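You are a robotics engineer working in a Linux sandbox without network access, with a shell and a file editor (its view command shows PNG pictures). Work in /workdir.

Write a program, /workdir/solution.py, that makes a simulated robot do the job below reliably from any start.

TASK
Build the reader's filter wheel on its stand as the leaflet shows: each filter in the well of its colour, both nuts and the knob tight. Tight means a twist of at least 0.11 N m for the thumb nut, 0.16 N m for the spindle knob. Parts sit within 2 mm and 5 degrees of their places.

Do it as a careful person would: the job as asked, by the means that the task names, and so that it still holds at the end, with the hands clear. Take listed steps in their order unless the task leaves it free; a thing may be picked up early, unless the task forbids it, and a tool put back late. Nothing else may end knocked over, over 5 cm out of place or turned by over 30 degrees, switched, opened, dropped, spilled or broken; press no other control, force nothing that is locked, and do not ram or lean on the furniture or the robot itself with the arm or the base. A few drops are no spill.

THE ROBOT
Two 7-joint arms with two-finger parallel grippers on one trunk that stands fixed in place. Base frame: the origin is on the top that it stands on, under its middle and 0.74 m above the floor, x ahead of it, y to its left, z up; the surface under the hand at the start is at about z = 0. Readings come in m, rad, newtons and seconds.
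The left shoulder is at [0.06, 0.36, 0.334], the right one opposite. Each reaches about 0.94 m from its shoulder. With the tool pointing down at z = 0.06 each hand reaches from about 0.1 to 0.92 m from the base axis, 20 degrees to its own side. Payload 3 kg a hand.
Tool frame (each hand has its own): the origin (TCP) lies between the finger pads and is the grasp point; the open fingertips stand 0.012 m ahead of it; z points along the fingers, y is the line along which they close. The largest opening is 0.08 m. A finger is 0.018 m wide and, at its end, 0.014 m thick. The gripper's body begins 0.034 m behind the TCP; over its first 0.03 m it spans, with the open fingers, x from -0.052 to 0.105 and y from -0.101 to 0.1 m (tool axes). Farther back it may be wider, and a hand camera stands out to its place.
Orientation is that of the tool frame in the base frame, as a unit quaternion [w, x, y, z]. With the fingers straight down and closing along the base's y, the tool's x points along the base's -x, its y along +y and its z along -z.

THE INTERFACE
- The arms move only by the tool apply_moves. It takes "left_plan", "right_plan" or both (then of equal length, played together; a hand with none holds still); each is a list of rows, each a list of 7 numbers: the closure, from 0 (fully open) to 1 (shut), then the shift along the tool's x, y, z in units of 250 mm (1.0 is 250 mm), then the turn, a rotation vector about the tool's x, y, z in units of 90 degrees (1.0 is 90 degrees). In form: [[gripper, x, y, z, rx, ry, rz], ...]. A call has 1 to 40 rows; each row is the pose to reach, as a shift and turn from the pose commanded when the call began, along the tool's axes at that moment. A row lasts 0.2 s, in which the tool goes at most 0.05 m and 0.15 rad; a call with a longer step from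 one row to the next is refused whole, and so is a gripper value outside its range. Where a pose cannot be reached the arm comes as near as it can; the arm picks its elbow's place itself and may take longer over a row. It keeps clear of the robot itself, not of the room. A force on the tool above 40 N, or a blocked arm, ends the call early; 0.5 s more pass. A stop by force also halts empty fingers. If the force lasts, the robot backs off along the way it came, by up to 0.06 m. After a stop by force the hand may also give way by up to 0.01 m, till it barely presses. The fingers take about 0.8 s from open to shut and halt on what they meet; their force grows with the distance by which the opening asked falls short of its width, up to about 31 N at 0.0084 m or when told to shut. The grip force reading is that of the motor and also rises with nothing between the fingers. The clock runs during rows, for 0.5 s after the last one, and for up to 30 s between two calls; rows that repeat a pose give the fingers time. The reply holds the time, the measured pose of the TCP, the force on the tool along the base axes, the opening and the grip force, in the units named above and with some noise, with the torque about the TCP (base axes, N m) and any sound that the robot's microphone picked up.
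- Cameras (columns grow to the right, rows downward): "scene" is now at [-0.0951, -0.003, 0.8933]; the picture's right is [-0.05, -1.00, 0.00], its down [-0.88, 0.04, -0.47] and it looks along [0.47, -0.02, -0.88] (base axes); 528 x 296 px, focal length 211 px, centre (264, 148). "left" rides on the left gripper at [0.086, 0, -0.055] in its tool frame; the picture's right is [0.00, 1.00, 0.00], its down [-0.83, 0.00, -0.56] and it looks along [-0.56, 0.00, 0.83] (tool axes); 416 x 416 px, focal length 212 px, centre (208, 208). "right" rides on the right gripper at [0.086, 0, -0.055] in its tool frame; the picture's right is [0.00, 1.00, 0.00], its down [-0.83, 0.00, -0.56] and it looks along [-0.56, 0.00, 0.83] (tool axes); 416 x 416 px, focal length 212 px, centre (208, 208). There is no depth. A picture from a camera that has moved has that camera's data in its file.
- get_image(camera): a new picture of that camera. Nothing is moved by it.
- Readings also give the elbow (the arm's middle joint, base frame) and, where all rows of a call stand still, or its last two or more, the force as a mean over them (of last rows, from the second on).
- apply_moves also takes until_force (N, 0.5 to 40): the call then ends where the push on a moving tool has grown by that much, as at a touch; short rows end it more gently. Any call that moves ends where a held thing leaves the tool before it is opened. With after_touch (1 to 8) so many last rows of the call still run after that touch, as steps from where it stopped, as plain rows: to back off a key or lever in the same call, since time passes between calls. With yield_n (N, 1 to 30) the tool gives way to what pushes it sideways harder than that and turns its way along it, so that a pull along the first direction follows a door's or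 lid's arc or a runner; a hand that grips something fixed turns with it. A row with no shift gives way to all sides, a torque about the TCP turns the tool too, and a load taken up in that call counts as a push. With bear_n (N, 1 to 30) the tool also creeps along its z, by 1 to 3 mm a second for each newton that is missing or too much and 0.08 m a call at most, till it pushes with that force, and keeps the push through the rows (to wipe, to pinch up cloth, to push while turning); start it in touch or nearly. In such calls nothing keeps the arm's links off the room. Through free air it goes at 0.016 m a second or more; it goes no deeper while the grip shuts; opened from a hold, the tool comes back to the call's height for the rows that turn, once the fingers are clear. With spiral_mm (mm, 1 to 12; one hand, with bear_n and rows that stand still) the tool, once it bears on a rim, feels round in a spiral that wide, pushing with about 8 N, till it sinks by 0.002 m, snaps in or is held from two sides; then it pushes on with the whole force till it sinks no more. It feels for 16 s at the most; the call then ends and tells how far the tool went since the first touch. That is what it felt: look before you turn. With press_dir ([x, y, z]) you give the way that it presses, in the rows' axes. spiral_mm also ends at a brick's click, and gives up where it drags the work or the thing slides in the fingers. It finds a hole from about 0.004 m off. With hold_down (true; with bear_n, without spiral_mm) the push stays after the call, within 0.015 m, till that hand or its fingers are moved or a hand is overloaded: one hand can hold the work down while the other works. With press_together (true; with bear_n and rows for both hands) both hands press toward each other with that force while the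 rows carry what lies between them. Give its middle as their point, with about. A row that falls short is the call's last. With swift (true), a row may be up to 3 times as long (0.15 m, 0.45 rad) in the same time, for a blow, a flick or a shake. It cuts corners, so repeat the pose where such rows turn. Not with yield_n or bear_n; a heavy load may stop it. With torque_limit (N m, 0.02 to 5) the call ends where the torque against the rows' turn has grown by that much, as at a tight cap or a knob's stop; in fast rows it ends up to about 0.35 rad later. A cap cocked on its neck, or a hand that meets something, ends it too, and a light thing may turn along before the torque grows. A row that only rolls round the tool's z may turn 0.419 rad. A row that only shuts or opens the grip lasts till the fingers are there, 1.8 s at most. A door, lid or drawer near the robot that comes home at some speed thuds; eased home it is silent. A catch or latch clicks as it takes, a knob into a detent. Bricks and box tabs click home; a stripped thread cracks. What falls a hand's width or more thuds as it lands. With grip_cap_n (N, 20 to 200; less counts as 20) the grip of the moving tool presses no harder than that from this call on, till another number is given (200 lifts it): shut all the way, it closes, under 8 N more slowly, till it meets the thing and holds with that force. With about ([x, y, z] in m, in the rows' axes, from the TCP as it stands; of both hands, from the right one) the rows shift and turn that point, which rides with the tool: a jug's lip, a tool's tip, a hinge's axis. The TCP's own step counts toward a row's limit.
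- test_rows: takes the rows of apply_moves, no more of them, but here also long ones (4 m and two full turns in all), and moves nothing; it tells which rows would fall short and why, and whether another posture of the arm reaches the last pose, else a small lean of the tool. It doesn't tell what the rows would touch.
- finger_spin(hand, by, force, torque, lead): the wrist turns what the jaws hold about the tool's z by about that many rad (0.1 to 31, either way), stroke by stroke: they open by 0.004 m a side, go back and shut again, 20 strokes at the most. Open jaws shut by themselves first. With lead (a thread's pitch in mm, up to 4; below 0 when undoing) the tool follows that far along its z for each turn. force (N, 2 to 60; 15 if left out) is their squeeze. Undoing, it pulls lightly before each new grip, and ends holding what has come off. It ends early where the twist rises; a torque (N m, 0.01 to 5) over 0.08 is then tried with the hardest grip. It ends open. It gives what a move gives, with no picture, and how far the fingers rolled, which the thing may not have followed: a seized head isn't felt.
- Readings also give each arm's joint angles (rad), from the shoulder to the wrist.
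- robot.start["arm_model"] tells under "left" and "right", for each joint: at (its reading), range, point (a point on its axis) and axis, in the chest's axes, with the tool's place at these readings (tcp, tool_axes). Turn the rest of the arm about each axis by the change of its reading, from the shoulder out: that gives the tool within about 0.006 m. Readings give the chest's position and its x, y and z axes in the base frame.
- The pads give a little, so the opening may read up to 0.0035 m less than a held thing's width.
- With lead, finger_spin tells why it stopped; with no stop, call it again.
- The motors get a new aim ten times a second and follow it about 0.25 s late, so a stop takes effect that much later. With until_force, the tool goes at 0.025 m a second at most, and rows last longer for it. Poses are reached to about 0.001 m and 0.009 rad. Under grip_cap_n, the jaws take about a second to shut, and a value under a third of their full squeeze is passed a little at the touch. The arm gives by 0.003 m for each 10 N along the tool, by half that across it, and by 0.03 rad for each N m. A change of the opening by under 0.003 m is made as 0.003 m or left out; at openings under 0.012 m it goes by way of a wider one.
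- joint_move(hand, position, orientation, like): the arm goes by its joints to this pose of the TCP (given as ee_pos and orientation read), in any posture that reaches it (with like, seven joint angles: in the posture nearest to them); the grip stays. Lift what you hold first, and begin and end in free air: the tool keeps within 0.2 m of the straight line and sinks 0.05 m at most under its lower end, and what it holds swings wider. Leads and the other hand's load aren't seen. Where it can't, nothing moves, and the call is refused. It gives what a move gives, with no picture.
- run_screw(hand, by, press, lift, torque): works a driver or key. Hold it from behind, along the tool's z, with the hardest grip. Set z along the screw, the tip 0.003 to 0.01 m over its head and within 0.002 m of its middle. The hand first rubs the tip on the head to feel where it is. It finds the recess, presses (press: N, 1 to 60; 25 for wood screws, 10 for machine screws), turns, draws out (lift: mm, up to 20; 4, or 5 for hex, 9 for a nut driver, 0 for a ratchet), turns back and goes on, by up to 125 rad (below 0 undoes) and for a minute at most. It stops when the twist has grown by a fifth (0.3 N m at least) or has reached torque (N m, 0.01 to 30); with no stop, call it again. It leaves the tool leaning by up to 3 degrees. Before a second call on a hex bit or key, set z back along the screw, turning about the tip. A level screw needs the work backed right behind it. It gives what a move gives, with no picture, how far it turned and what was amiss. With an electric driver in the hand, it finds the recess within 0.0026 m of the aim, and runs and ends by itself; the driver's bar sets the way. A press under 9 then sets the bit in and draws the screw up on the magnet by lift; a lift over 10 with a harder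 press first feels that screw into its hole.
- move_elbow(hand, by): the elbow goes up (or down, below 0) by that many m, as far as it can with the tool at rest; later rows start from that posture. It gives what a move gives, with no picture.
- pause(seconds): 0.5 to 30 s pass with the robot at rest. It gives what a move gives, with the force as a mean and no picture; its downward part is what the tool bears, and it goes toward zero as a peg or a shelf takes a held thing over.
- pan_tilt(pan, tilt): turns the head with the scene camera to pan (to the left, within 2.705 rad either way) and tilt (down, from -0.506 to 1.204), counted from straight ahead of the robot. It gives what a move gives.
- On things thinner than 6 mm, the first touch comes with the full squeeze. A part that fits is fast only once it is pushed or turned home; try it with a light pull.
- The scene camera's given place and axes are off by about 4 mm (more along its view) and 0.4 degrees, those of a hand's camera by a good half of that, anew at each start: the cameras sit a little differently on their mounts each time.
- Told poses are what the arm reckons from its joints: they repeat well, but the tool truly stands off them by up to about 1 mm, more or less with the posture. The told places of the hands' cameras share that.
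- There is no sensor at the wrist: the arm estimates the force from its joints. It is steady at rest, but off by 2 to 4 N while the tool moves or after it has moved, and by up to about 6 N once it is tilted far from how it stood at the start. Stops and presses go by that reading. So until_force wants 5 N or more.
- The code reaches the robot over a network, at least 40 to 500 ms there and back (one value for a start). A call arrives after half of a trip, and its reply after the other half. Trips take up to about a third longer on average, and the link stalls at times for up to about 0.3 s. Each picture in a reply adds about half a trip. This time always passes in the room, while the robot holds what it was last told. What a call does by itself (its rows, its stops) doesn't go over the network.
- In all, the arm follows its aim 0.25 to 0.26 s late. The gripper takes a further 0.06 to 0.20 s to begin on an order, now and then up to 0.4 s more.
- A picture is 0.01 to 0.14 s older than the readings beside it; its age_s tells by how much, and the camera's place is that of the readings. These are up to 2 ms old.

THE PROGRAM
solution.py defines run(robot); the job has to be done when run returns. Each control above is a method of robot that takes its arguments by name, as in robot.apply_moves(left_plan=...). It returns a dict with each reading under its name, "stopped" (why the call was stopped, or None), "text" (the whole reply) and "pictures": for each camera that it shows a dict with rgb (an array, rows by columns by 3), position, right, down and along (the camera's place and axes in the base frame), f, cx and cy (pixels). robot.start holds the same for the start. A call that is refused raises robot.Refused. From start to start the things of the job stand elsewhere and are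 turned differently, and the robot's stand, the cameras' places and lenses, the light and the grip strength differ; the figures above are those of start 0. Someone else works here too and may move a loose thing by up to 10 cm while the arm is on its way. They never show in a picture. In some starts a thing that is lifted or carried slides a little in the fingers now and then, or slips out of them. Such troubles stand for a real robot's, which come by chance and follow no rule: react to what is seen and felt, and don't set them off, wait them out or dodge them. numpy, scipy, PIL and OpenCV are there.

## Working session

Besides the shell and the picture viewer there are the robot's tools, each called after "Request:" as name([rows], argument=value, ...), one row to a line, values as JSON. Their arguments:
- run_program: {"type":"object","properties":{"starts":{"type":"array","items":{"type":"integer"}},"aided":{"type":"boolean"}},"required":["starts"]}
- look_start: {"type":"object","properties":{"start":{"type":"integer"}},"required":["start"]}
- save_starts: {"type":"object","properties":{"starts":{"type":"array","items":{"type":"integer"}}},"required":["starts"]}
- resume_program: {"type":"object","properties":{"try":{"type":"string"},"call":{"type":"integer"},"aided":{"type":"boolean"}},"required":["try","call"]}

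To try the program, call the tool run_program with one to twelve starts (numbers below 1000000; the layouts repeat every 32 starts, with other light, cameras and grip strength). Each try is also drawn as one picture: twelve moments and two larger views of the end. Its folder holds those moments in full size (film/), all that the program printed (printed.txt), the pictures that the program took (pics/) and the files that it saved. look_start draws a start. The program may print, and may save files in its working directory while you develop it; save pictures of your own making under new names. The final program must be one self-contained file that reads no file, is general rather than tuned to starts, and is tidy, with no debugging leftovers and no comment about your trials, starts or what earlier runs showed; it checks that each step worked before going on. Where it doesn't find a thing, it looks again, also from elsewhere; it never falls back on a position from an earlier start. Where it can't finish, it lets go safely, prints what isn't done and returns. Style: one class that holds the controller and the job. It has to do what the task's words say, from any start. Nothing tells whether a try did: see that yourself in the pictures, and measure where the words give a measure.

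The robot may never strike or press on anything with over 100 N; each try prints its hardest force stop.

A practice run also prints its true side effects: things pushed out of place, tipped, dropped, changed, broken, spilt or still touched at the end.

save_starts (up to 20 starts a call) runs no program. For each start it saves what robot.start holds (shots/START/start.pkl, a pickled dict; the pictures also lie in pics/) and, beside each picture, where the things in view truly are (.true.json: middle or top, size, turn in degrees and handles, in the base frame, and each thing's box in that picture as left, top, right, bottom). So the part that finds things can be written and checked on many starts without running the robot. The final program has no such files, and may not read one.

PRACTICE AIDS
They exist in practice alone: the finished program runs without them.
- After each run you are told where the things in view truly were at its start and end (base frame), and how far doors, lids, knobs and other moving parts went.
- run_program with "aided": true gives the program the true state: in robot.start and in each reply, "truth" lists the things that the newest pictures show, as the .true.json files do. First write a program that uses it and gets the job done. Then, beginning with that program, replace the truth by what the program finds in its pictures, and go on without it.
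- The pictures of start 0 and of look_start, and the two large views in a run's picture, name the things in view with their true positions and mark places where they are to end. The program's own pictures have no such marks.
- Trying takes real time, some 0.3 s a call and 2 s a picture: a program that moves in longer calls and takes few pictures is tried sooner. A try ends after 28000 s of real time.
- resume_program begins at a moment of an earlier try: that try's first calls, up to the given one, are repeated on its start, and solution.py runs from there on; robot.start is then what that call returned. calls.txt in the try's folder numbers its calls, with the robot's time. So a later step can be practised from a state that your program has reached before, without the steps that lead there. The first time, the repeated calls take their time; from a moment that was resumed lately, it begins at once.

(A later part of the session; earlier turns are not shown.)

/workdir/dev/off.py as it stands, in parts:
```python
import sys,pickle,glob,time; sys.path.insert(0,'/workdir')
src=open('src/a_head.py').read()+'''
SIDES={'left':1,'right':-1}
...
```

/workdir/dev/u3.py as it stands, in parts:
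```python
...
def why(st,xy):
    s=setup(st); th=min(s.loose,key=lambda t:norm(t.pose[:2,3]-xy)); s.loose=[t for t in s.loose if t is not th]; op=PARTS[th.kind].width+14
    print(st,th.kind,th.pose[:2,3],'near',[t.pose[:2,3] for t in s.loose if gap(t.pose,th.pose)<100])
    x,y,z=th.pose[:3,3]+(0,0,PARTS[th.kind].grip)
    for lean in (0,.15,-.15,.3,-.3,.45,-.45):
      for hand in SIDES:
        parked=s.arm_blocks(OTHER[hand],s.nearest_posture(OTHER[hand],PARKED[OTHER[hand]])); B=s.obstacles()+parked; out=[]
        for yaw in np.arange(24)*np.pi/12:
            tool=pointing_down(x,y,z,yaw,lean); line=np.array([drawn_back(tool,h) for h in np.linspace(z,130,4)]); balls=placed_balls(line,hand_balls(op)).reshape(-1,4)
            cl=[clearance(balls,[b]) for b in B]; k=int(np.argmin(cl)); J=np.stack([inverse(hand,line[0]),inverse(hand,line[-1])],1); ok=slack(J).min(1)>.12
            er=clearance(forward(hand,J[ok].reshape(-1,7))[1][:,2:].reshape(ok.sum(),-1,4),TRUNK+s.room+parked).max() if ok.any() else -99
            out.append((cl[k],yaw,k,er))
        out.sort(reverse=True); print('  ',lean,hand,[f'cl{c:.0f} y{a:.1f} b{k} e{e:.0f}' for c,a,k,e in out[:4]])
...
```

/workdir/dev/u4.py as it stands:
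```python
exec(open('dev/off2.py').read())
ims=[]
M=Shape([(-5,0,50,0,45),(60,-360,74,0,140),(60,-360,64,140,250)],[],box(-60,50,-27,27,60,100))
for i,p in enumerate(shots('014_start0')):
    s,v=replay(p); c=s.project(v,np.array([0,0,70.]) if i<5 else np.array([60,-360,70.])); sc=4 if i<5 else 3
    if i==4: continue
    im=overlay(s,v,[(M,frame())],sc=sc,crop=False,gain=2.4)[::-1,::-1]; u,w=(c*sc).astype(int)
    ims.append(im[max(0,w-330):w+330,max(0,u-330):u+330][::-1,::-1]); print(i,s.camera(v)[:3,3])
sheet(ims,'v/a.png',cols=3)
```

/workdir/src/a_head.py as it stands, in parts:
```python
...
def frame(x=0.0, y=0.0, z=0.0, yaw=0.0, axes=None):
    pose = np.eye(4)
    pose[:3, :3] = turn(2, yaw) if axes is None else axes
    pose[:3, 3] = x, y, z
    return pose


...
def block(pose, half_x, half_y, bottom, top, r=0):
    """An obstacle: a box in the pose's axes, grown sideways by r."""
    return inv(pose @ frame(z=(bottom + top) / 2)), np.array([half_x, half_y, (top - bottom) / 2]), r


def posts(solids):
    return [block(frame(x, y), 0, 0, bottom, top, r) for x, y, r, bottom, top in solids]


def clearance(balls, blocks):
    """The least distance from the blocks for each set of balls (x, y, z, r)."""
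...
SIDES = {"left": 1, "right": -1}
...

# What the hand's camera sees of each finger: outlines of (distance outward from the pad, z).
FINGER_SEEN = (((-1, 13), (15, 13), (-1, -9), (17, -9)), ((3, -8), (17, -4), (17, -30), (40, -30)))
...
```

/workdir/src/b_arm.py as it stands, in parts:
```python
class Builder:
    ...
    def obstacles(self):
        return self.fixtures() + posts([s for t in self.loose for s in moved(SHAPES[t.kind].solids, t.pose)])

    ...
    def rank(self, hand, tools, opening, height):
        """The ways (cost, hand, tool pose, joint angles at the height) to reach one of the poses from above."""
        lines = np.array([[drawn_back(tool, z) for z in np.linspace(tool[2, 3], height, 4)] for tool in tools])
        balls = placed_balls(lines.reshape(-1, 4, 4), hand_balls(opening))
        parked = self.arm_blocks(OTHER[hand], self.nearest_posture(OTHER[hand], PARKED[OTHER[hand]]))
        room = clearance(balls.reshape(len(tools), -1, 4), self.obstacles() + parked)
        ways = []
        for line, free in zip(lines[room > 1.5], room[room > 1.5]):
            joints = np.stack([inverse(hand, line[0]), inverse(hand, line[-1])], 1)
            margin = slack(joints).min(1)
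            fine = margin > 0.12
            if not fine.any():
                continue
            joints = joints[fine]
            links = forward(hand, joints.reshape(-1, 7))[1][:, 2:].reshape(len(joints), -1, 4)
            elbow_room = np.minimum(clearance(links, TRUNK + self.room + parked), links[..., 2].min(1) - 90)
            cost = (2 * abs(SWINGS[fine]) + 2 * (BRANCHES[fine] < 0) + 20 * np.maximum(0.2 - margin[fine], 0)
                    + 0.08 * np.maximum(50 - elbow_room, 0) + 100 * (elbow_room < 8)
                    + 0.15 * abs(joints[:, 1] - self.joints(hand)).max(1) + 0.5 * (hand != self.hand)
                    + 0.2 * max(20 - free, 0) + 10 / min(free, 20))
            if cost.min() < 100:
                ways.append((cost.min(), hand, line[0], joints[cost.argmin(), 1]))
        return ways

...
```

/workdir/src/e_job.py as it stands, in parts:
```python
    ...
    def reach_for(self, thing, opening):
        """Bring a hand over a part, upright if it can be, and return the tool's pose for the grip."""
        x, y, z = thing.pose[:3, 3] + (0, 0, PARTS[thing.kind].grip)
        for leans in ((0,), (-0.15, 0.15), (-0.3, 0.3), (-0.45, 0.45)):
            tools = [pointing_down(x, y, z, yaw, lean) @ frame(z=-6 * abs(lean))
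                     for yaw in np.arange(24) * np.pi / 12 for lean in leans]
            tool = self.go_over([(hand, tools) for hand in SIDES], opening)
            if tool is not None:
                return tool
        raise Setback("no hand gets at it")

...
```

View /workdir/v/a.png

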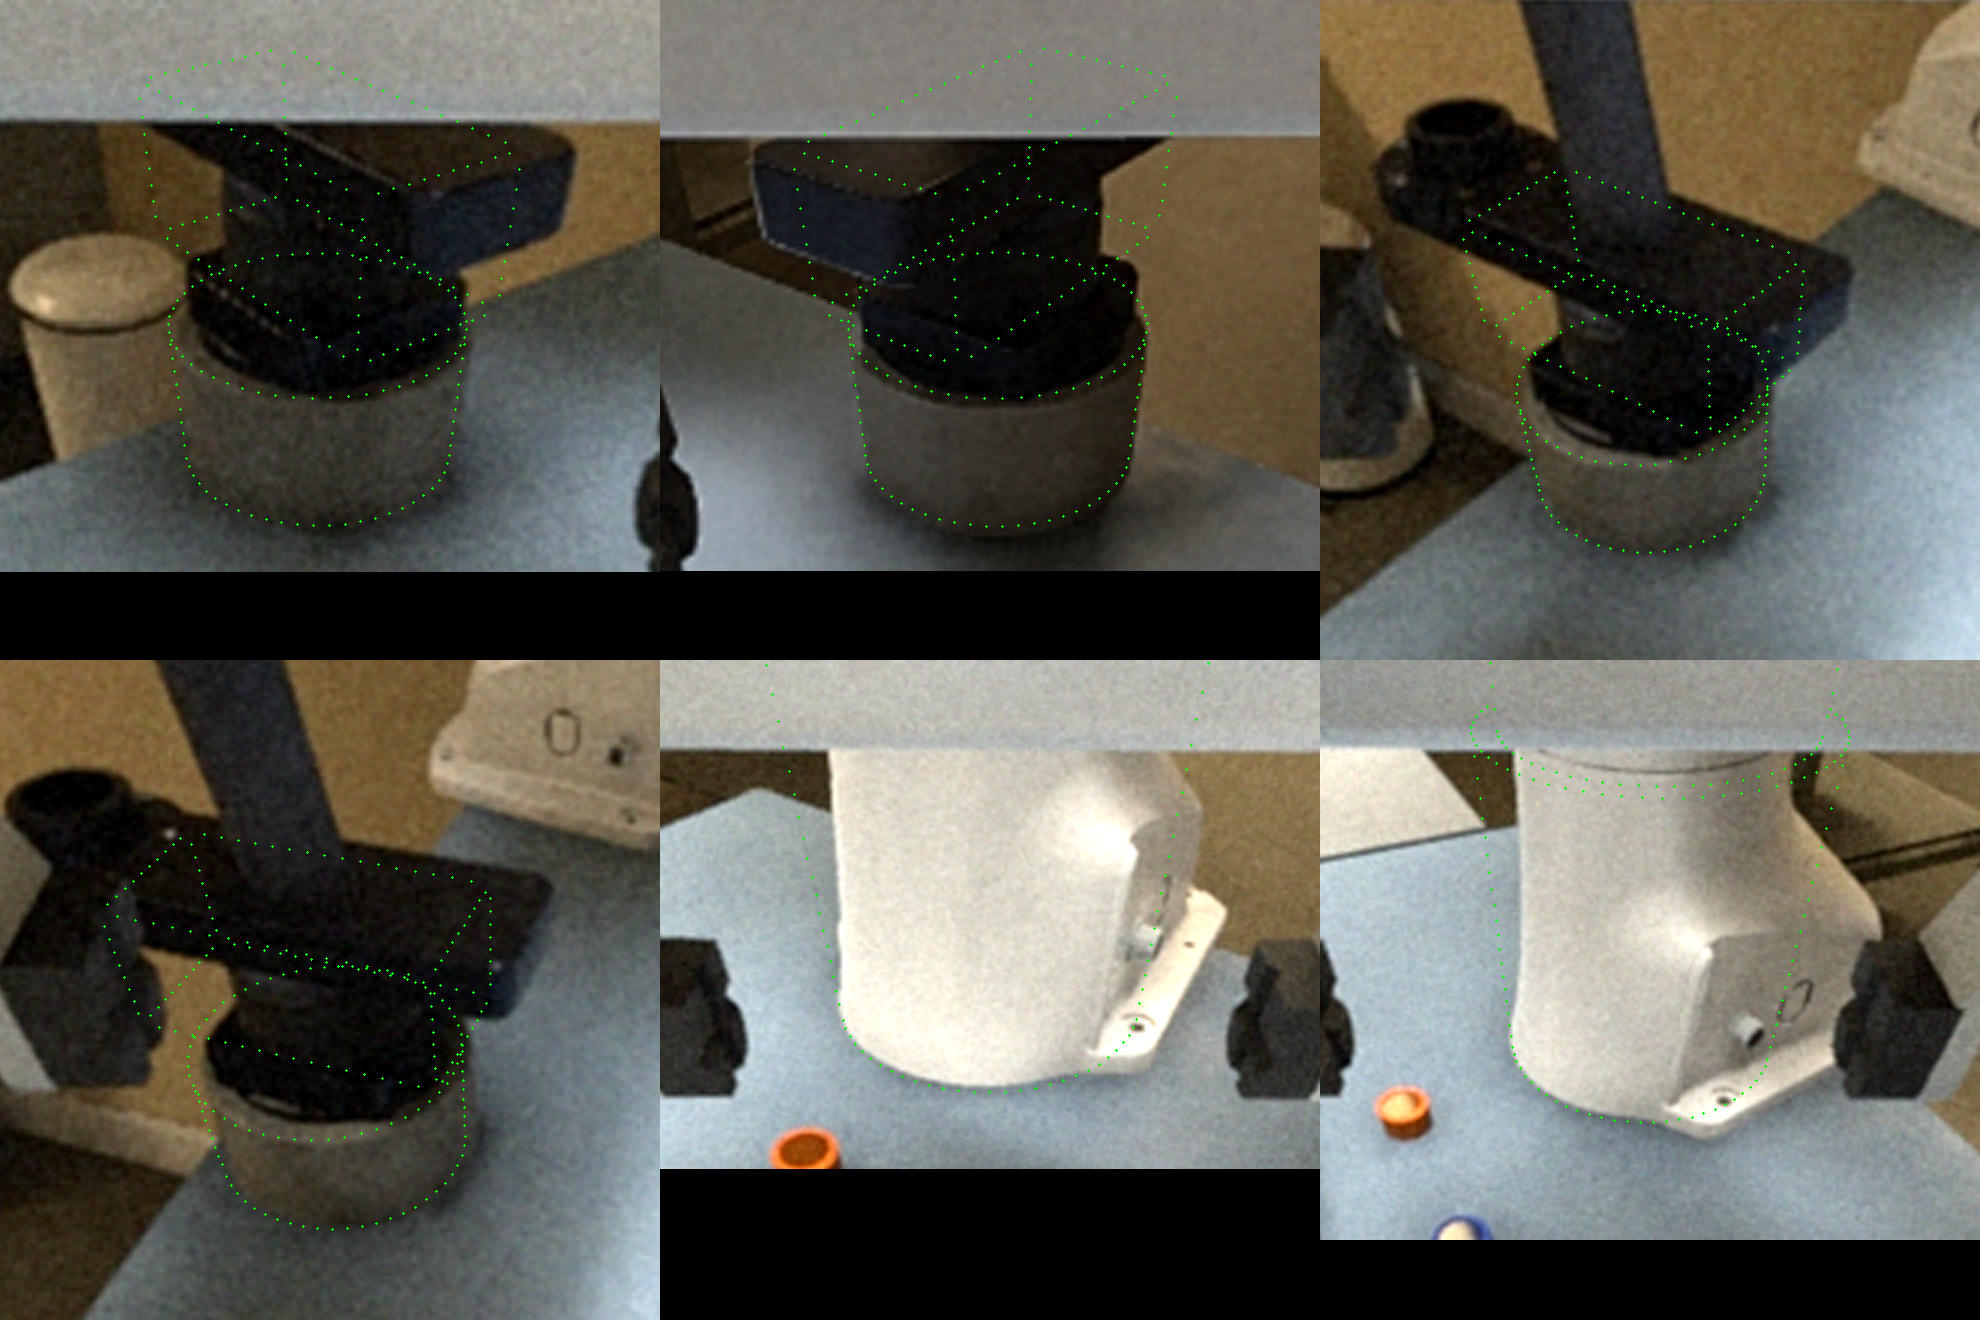

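```bash
cd /workdir; sed -i 's/^M=.*/M=Shape([],[(-8,0,19,z) for z in (102,140,180)]+[(60,-360,r,z) for r,z in ((72,0),(63,45),(57,90),(56,140))],box(-100,68,-27,27,80,102)+box(-90,62,-436,-284,0,85)+box(-95,72,-456,-264,0,14))/' dev/u4.py; python3 dev/u4.py
```

```text
0 [ 239.8 -181.6  183.8]
1 [238.4 181.  183.8]
2 [ 201.1 -218.9  254.1]
3 [ 139.  -230.9  244.3]
5 [ 299.7 -178.3  183.8]
6 [217.  -72.4 225. ]
```

View /workdir/v/a.png

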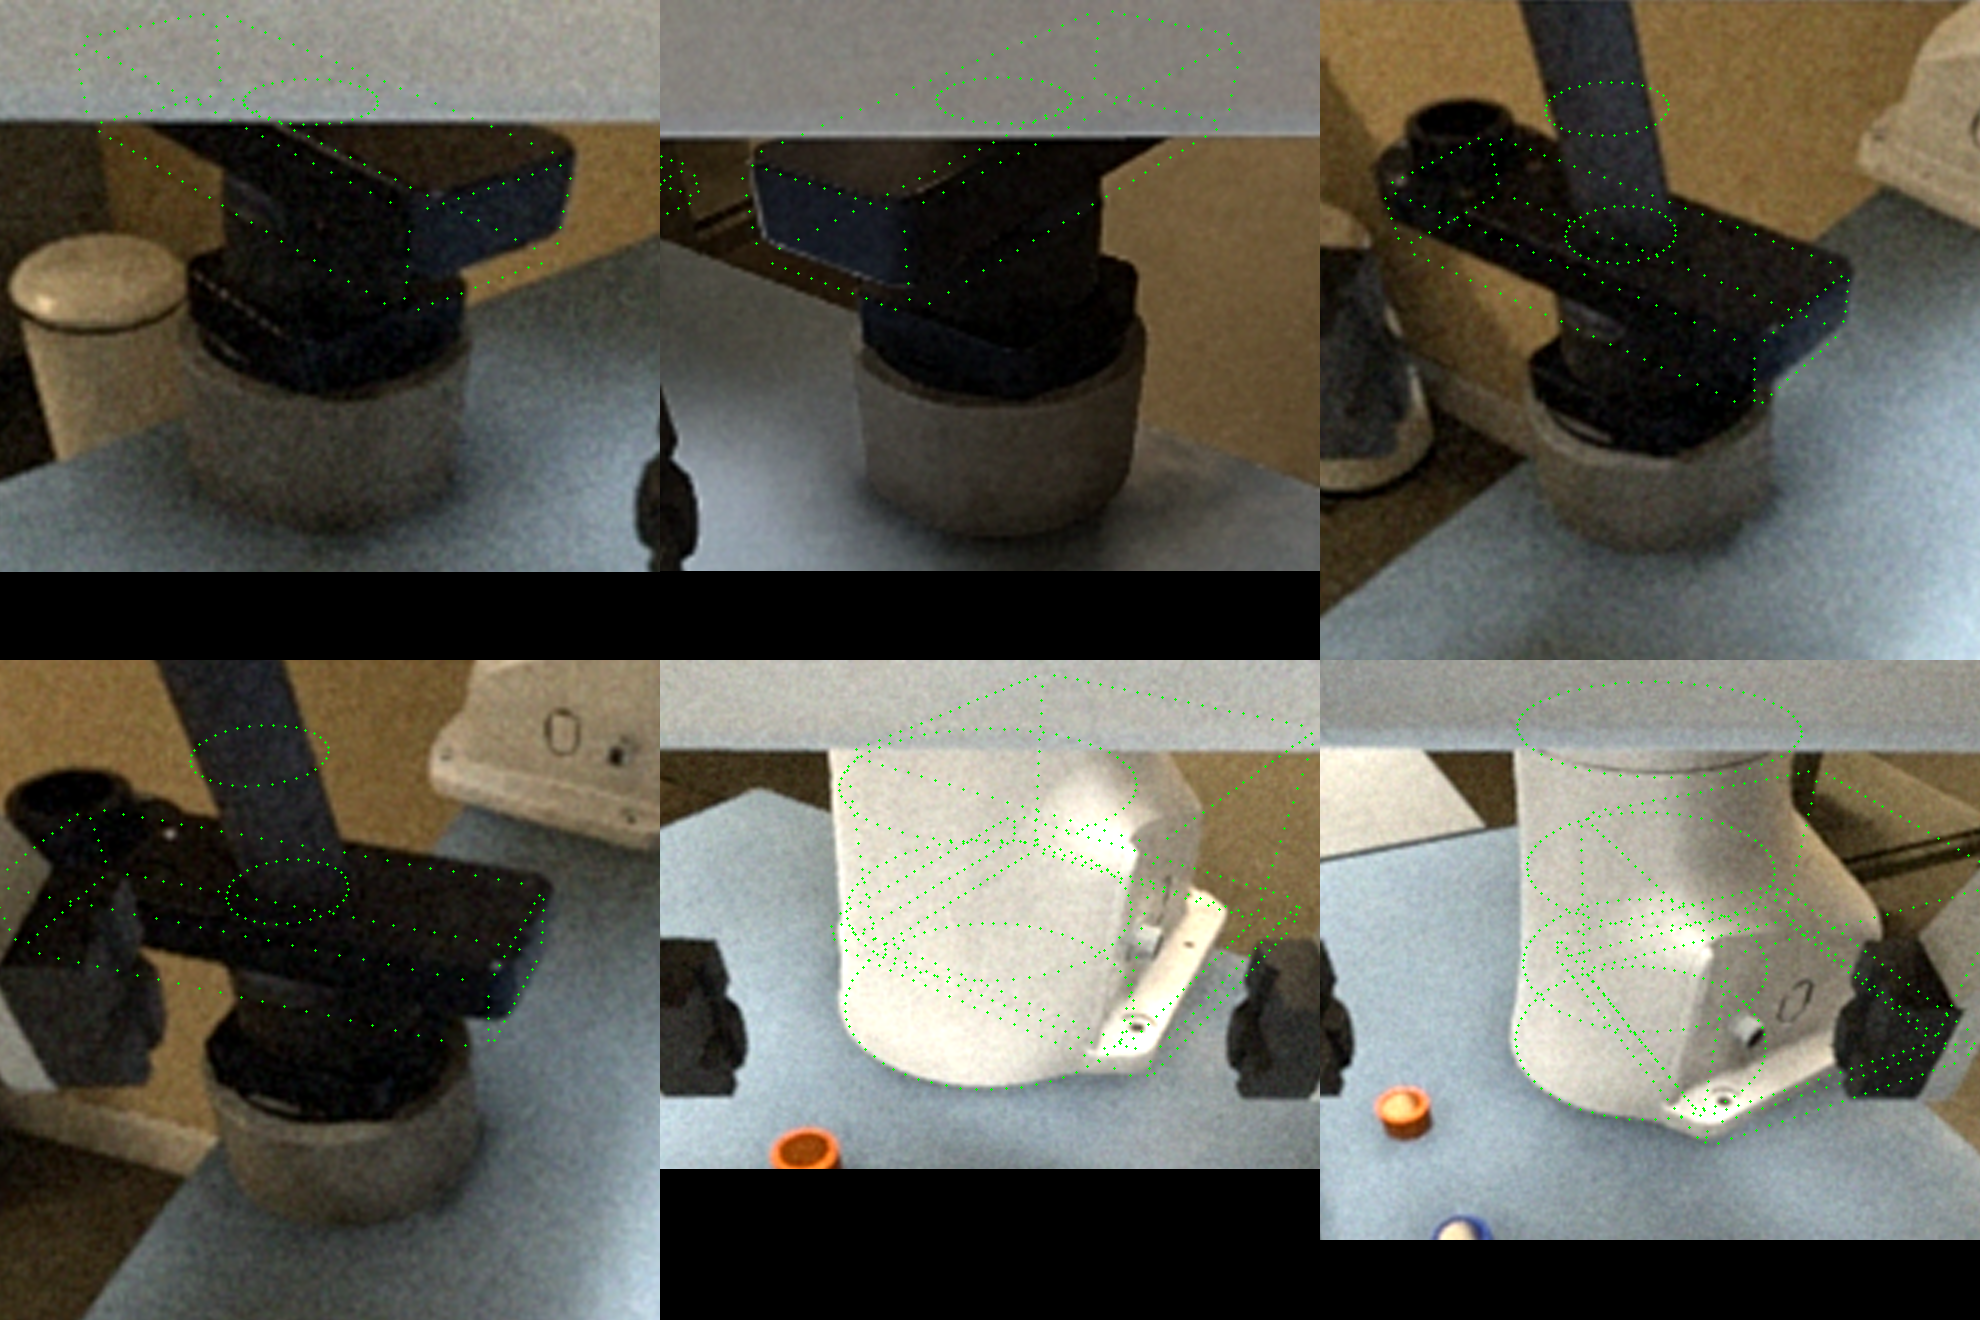

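```bash
cd /workdir; python3 - <<'E'
import re
s=open('src/a_head.py').read()
a=s.index("TRUNK = "); b=s.index("# What the hand's camera sees")
s=s[:a]+'''# The foot, bracket and pole of the head's mast, and the bases of the arms.
TRUNK = [block(frame(-5), 0, 0, 0, 62, 51), block(frame(-15), 82, 25, 83, 107, 3), block(frame(-50), 40, 0, 0, 1000, 22)]
for side in SIDES.values():
    TRUNK += posts([(60, 360 * side, r, 0, top) for r, top in ((73, 40), (65, 90), (59, 400))])
    TRUNK += [block(frame(-15, 360 * side), 70, y, 0, top, 8) for y, top in ((89, 15), (69, 90), (45, 140))]

'''+s[b:]
open('src/a_head.py','w').write(s)
s=open('src/e_job.py').read()
s=s.replace("for leans in ((0,), (-0.15, 0.15), (-0.3, 0.3), (-0.45, 0.45)):","for slant in np.arange(6) * 0.15:").replace("for yaw in np.arange(24) * np.pi / 12 for lean in leans]","for yaw in np.arange(24) * np.pi / 12 for lean in {slant, -slant}]").replace("frame(z=-6 * abs(lean))","frame(z=-4 * slant)")
open('src/e_job.py','w').write(s)
s=open('src/b_arm.py').read()
s=s.replace("""        room = clearance(balls.reshape(len(tools), -1, 4), self.obstacles() + parked)
""","""        room = clearance(balls.reshape(len(tools), -1, 4), self.obstacles() + parked)
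        room[(balls[..., 2] - balls[..., 3]).reshape(len(tools), -1).min(1) < 1] = 0
""")
open('src/b_arm.py','w').write(s)
E
python3 dev/u2.py 0 1 2 3 4 5 6 7 8 9 10 11 12 13 14 15 | grep -v "lean 0.00.*rel"
```

```text
start 0 [330. -55.]
   red filter [ 244. -454.] right yaw -1.57 lean 0.15 cl 38.2 [ 0.63 -0.14 -0.64  2.89  2.55 -0.43 -1.03] moves 2 1 rel 30 cl 3.1
   yellow filter [ 199. -339.] left yaw -2.62 lean 0.15 cl 26.8 [ 0.55  1.07  1.04  1.53 -0.86  1.03 -0.87] moves 3 2 rel 60 cl 3.1
    3.6 s 41 moves rrrrllllrrrlllllrrrrrllllllllllllllllrrrr
start 1 [330. -55.]
   yellow filter [ 225. -367.] left yaw -2.36 lean 0.15 cl 8.8 [ 0.82  0.9   0.64  1.44 -0.46  0.89 -0.83] moves 3 1 rel 60 cl 3.1
    3.4 s 35 moves rrrrllllllrrrrrrrrrllllllllllrrrrrr
start 2 [330.  45.]
   red filter [ 320. -333.] right yaw 2.88 lean 0.15 cl 24.9 [ 1.41 -0.17 -0.99  2.83  2.44 -0.38  1.33] moves 2 1 rel 15 cl 3.1
   green filter [ 132. -208.] left yaw -2.88 lean 0.15 cl 18.0 [ 0.89  0.42  0.5   2.16 -0.08  0.61 -1.46] moves 2 1 rel 60 cl 3.1
   thumb nut 2 [ 167. -257.] left yaw -2.36 lean 0.15 cl 32.3 [ 0.84  0.52  0.53  2.03 -0.22  0.59 -0.88] moves 2 1 rel 45 cl 10.4
    2.8 s 35 moves rrrrrrrrrrrrrrrrrrrlllllrrrllllllll
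start 3 [330.  45.]
    2.1 s 40 moves rrrlllllllllrrrrrrrrrlllllrrrlllllllllrr
start 4 [330. -55.]
   red filter [ 328. -482.] right yaw -0.52 lean 0.15 cl 53.6 [ 0.72 -0.61 -1.36  2.84 -0.86  0.84  0.69] moves 1 1 rel 30 cl 3.1
   thumb nut 1 [ 283. -406.] left yaw 1.83 lean 0.15 cl 16.4 [ 1.14  0.91  0.21  1.27 -0.21  0.84 -3.06] moves 2 1 rel -15 cl 10.4
   spindle knob [ 188. -408.] left yaw -2.62 lean 0.45 cl 8.5 [ 0.63  1.16  0.96  1.32 -0.51  0.92 -1.18] moves 2 2 rel 0 cl 13.2
    3.1 s 36 moves rrrrrrrrrrrrrrrrrrllllllllllllllllll
start 5 [230.  95.]
   violet filter [ 102. -131.] left yaw 2.88 lean 0.00 cl 32.7 [ 0.07  1.06  1.42  2.32 -1.27  1.13 -1.12] moves 3 0 NOSEAT
   red filter [  16. -122.] right yaw 2.36 lean 0.15 cl 21.6 [ 0.3  -0.26  1.02  2.91 -2.23 -0.45  1.26] moves 2 2 rel 15 cl 3.1
   orange filter [ 105. -234.] left yaw -2.36 lean 0.30 cl 26.8 [ 0.64  0.47  0.75  2.26 -0.16  0.38 -0.91] moves 2 1 rel 30 cl 3.6
   retaining plate [223. 555.] left yaw -1.57 lean 0.30 cl 39.9 [-1.26 -0.15  0.98  2.89  2.56 -0.3   1.84] moves 1 0 NOSEAT
  FAIL thumb nut 2 [84. 23.] no hand gets at it
    4.6 s 36 moves rrrrrrrrrrrllllrrrrrrrllllllllrrrrrr
start 6 [280.  -5.]
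   red filter [ 309. -429.] right yaw 2.62 lean 0.15 cl 55.1 [ 0.97 -0.19 -0.94  2.84  2.44 -0.37  1.21] moves 2 1 rel 15 cl 3.1
   orange filter [ 94. -60.] left yaw 3.14 lean 0.15 cl 9.0 [-0.17  0.76  1.43  2.57 -0.96  0.77 -1.09] moves 3 2 rel 30 cl 3.1
   green filter [ 219. -358.] left yaw -2.09 lean 0.15 cl 11.6 [ 0.6   1.02  0.95  1.52 -0.84  0.94 -0.36] moves 2 2 rel 60 cl 3.1
   thumb nut 2 [  74. -239.] left yaw -2.36 lean 0.30 cl 9.1 [ 0.46  0.62  0.95  2.23 -0.58  0.43 -0.55] moves 2 2 rel 75 cl 10.6
    2.9 s 39 moves rrrrrrlllllllrrrlllllllllllllllllllrrrr
start 7 [330.  45.]
   yellow filter [  77. -110.] left yaw 2.62 lean 0.15 cl 34.5 [ 0.05  1.1   1.43  2.31 -1.13  1.14 -1.46] moves 2 2 rel 60 cl 3.1
   thumb nut 2 [ 127. -229.] left yaw -2.62 lean 0.15 cl 36.4 [ 0.95  0.43  0.45  2.13 -0.08  0.57 -1.19] moves 1 1 rel 30 cl 10.4
    3.1 s 35 moves rrrrrrrrrrrrrrlllllllllllllllrrrrrr
start 8 [330.  45.]
   thumb nut 2 [ 106. -201.] left yaw -2.62 lean 0.15 cl 37.3 [ 0.49  0.54  0.92  2.22 -0.52  0.59 -0.86] moves 2 2 rel -45 cl 10.4
    3.4 s 39 moves rrrrrrrrrrrrrrrrrrrrlllllllllllllllllll
start 9 [330. -55.]
   yellow filter [ 135. -254.] left yaw -2.62 lean 0.15 cl 16.9 [ 0.71  0.59  0.71  2.01 -0.38  0.65 -0.99] moves 1 1 rel 60 cl 3.1
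   green filter [ 235. -511.] right yaw 1.57 lean 0.15 cl 61.0 [ 0.26 -0.11 -0.59  2.84  2.59 -0.39  1.76] moves 2 1 rel -60 cl 3.1
    2.6 s 36 moves rrrrrrrrrrrrlllllllrrrlllrrrllllllrr
start 11 [330.  45.]
   blue filter [ 311. -374.] right yaw 2.62 lean 0.15 cl 40.7 [ 1.15 -0.16 -0.86  2.85  2.47 -0.38  1.44] moves 2 1 rel 30 cl 3.1
    2.0 s 40 moves lllllrrrrrrrrrrrlllllllllrrrlllllllrrrrr
start 12 [330.  45.]
   wheel [277. 279.] right yaw 1.31 lean 0.00 cl 61.8 [ 0.89  0.67  0.41  1.7  -0.34  0.84  0.13] moves 2 0 NOSEAT
   yellow filter [ 134. -233.] left yaw -2.62 lean 0.15 cl 35.3 [ 0.96  0.44  0.44  2.11 -0.08  0.58 -1.2 ] moves 1 1 rel 60 cl 3.1
   none thumb nut 2
    2.7 s 31 moves rrrrrrrrrllllllllllrrrlllllllrr
start 13 [330. -55.]
   drive pulley [ 239. -505.] right yaw 1.57 lean 0.15 cl 67.0 [ 0.31 -0.11 -0.6   2.84  2.59 -0.4   1.79] moves 2 0 NOSEAT
    3.2 s 31 moves rrrrrrrrrrrrrrrrllllllllllllrrr
start 14 [330.  45.]
   retaining plate [317. 438.] left yaw 0.26 lean 0.15 cl 76.8 [ 1.05 -0.25 -1.1   2.83  2.39 -0.37 -2.24] moves 2 1 rel -68 cl 5.5
   drive pulley [ 80. -50.] right yaw 0.26 lean 0.60 cl 10.2 [-0.48  0.62  1.46  2.65 -0.24  0.89  1.03] moves 3 2 rel -30 cl 7.1
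    5.3 s 44 moves rrrrrrrrrrrrlllllrrrrrrrrrrrrlllllllllrrrrrr
start 15 [330. -55.]
   none red filter
   none orange filter
   none yellow filter
   none green filter
   none thumb nut 2
    1.5 s 22 moves rrrrrrrrrrrrllllrrrrrr
```

```bash
cd /workdir; sed -i 's/for lean in (0,.15,-.15,.3,-.3,.45,-.45):/for lean in (.45,-.45,.6,-.6,.75,-.75,.9,-.9):/; s/^why(9.*/why(5,(84,23))/; s/tool=pointing_down(x,y,z,yaw,lean);/tool=pointing_down(x,y,z,yaw,lean)@frame(z=-4*abs(lean));/; s/out.append((cl\[k\],yaw,k,er))/out.append((cl[k],yaw,k,er,(balls[:,2]-balls[:,3]).min(),balls[np.argmin(clearance(balls[:,None],[B[k]]))]))/; s/f.cl{c:.0f} y{a:.1f} b{k} e{e:.0f}. for c,a,k,e in out\[:4\]/f"cl{c:.0f} y{a:.1f} b{k} e{e:.0f} z{m:.0f} {b.round()}" for c,a,k,e,m,b in out[:2]/' dev/u3.py; python3 dev/u3.py
```

```text
5 nut [84. 23.] near []
   0.45 left ['cl-4 y5.8 b1 e104 z3 [ 72.  30. 114.  12.]', 'cl-11 y6.0 b1 e104 z3 [ 33.  37. 116.  23.]']
   0.45 right ['cl-4 y5.8 b1 e64 z3 [ 72.  30. 114.  12.]', 'cl-11 y6.0 b1 e78 z3 [ 33.  37. 116.  23.]']
   -0.45 left ['cl-11 y4.5 b1 e88 z3 [82. 16. 89. 23.]', 'cl-13 y4.2 b1 e89 z3 [80. 17. 89. 23.]']
   -0.45 right ['cl-11 y4.5 b1 e56 z3 [82. 16. 89. 23.]', 'cl-13 y4.2 b1 e69 z3 [80. 17. 89. 23.]']
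   0.6 left ['cl-2 y5.8 b1 e102 z3 [ 51.  42. 122.  23.]', 'cl-3 y5.5 b1 e105 z3 [ 90. -39.  87.  27.]']
   0.6 right ['cl-2 y5.8 b1 e88 z3 [ 51.  42. 122.  23.]', 'cl-3 y5.5 b1 e91 z3 [ 90. -39.  87.  27.]']
   -0.6 left ['cl-5 y2.9 b1 e98 z-3 [88. 22. 89. 23.]', 'cl-8 y4.5 b1 e-99 z-3 [85. 27. 89. 23.]']
   -0.6 right ['cl-5 y2.9 b1 e103 z-3 [88. 22. 89. 23.]', 'cl-8 y4.5 b1 e60 z-3 [85. 27. 89. 23.]']
   0.75 left ['cl-1 y5.5 b1 e102 z3 [ 69.  38. 127.  23.]', 'cl-1 y1.3 b1 e-99 z3 [ 78.   2. 127.  23.]']
   0.75 right ['cl-1 y5.5 b1 e89 z3 [ 69.  38. 127.  23.]', 'cl-2 y5.8 b1 e90 z3 [ 65.  34. 127.  23.]']
   -0.75 left ['cl-2 y4.5 b1 e-99 z-20 [88. 37. 88. 23.]', 'cl-7 y2.9 b19 e97 z-20 [192.  -6.   3.  23.]']
   -0.75 right ['cl-7 y2.9 b19 e102 z-20 [192.  -6.   3.  23.]', 'cl-9 y2.1 b0 e88 z-20 [ 33. -49.  57.  21.]']
   0.9 left ['cl2 y1.3 b1 e-99 z2 [ 83.  18. 129.  23.]', 'cl1 y5.5 b1 e98 z2 [ 81.  26. 129.  23.]']
   0.9 right ['cl1 y5.5 b1 e-99 z2 [ 81.  26. 129.  23.]', 'cl1 y5.8 b1 e98 z2 [ 80.  25. 129.  23.]']
   -0.9 left ['cl-3 y2.9 b19 e90 z-37 [189.  -5. -14.  23.]', 'cl-6 y2.1 b0 e93 z-37 [ 34. -31.  53.   6.]']
   -0.9 right ['cl-3 y2.9 b19 e93 z-37 [189.  -5. -14.  23.]', 'cl-6 y2.1 b0 e51 z-37 [ 34. -31.  53.   6.]']
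```

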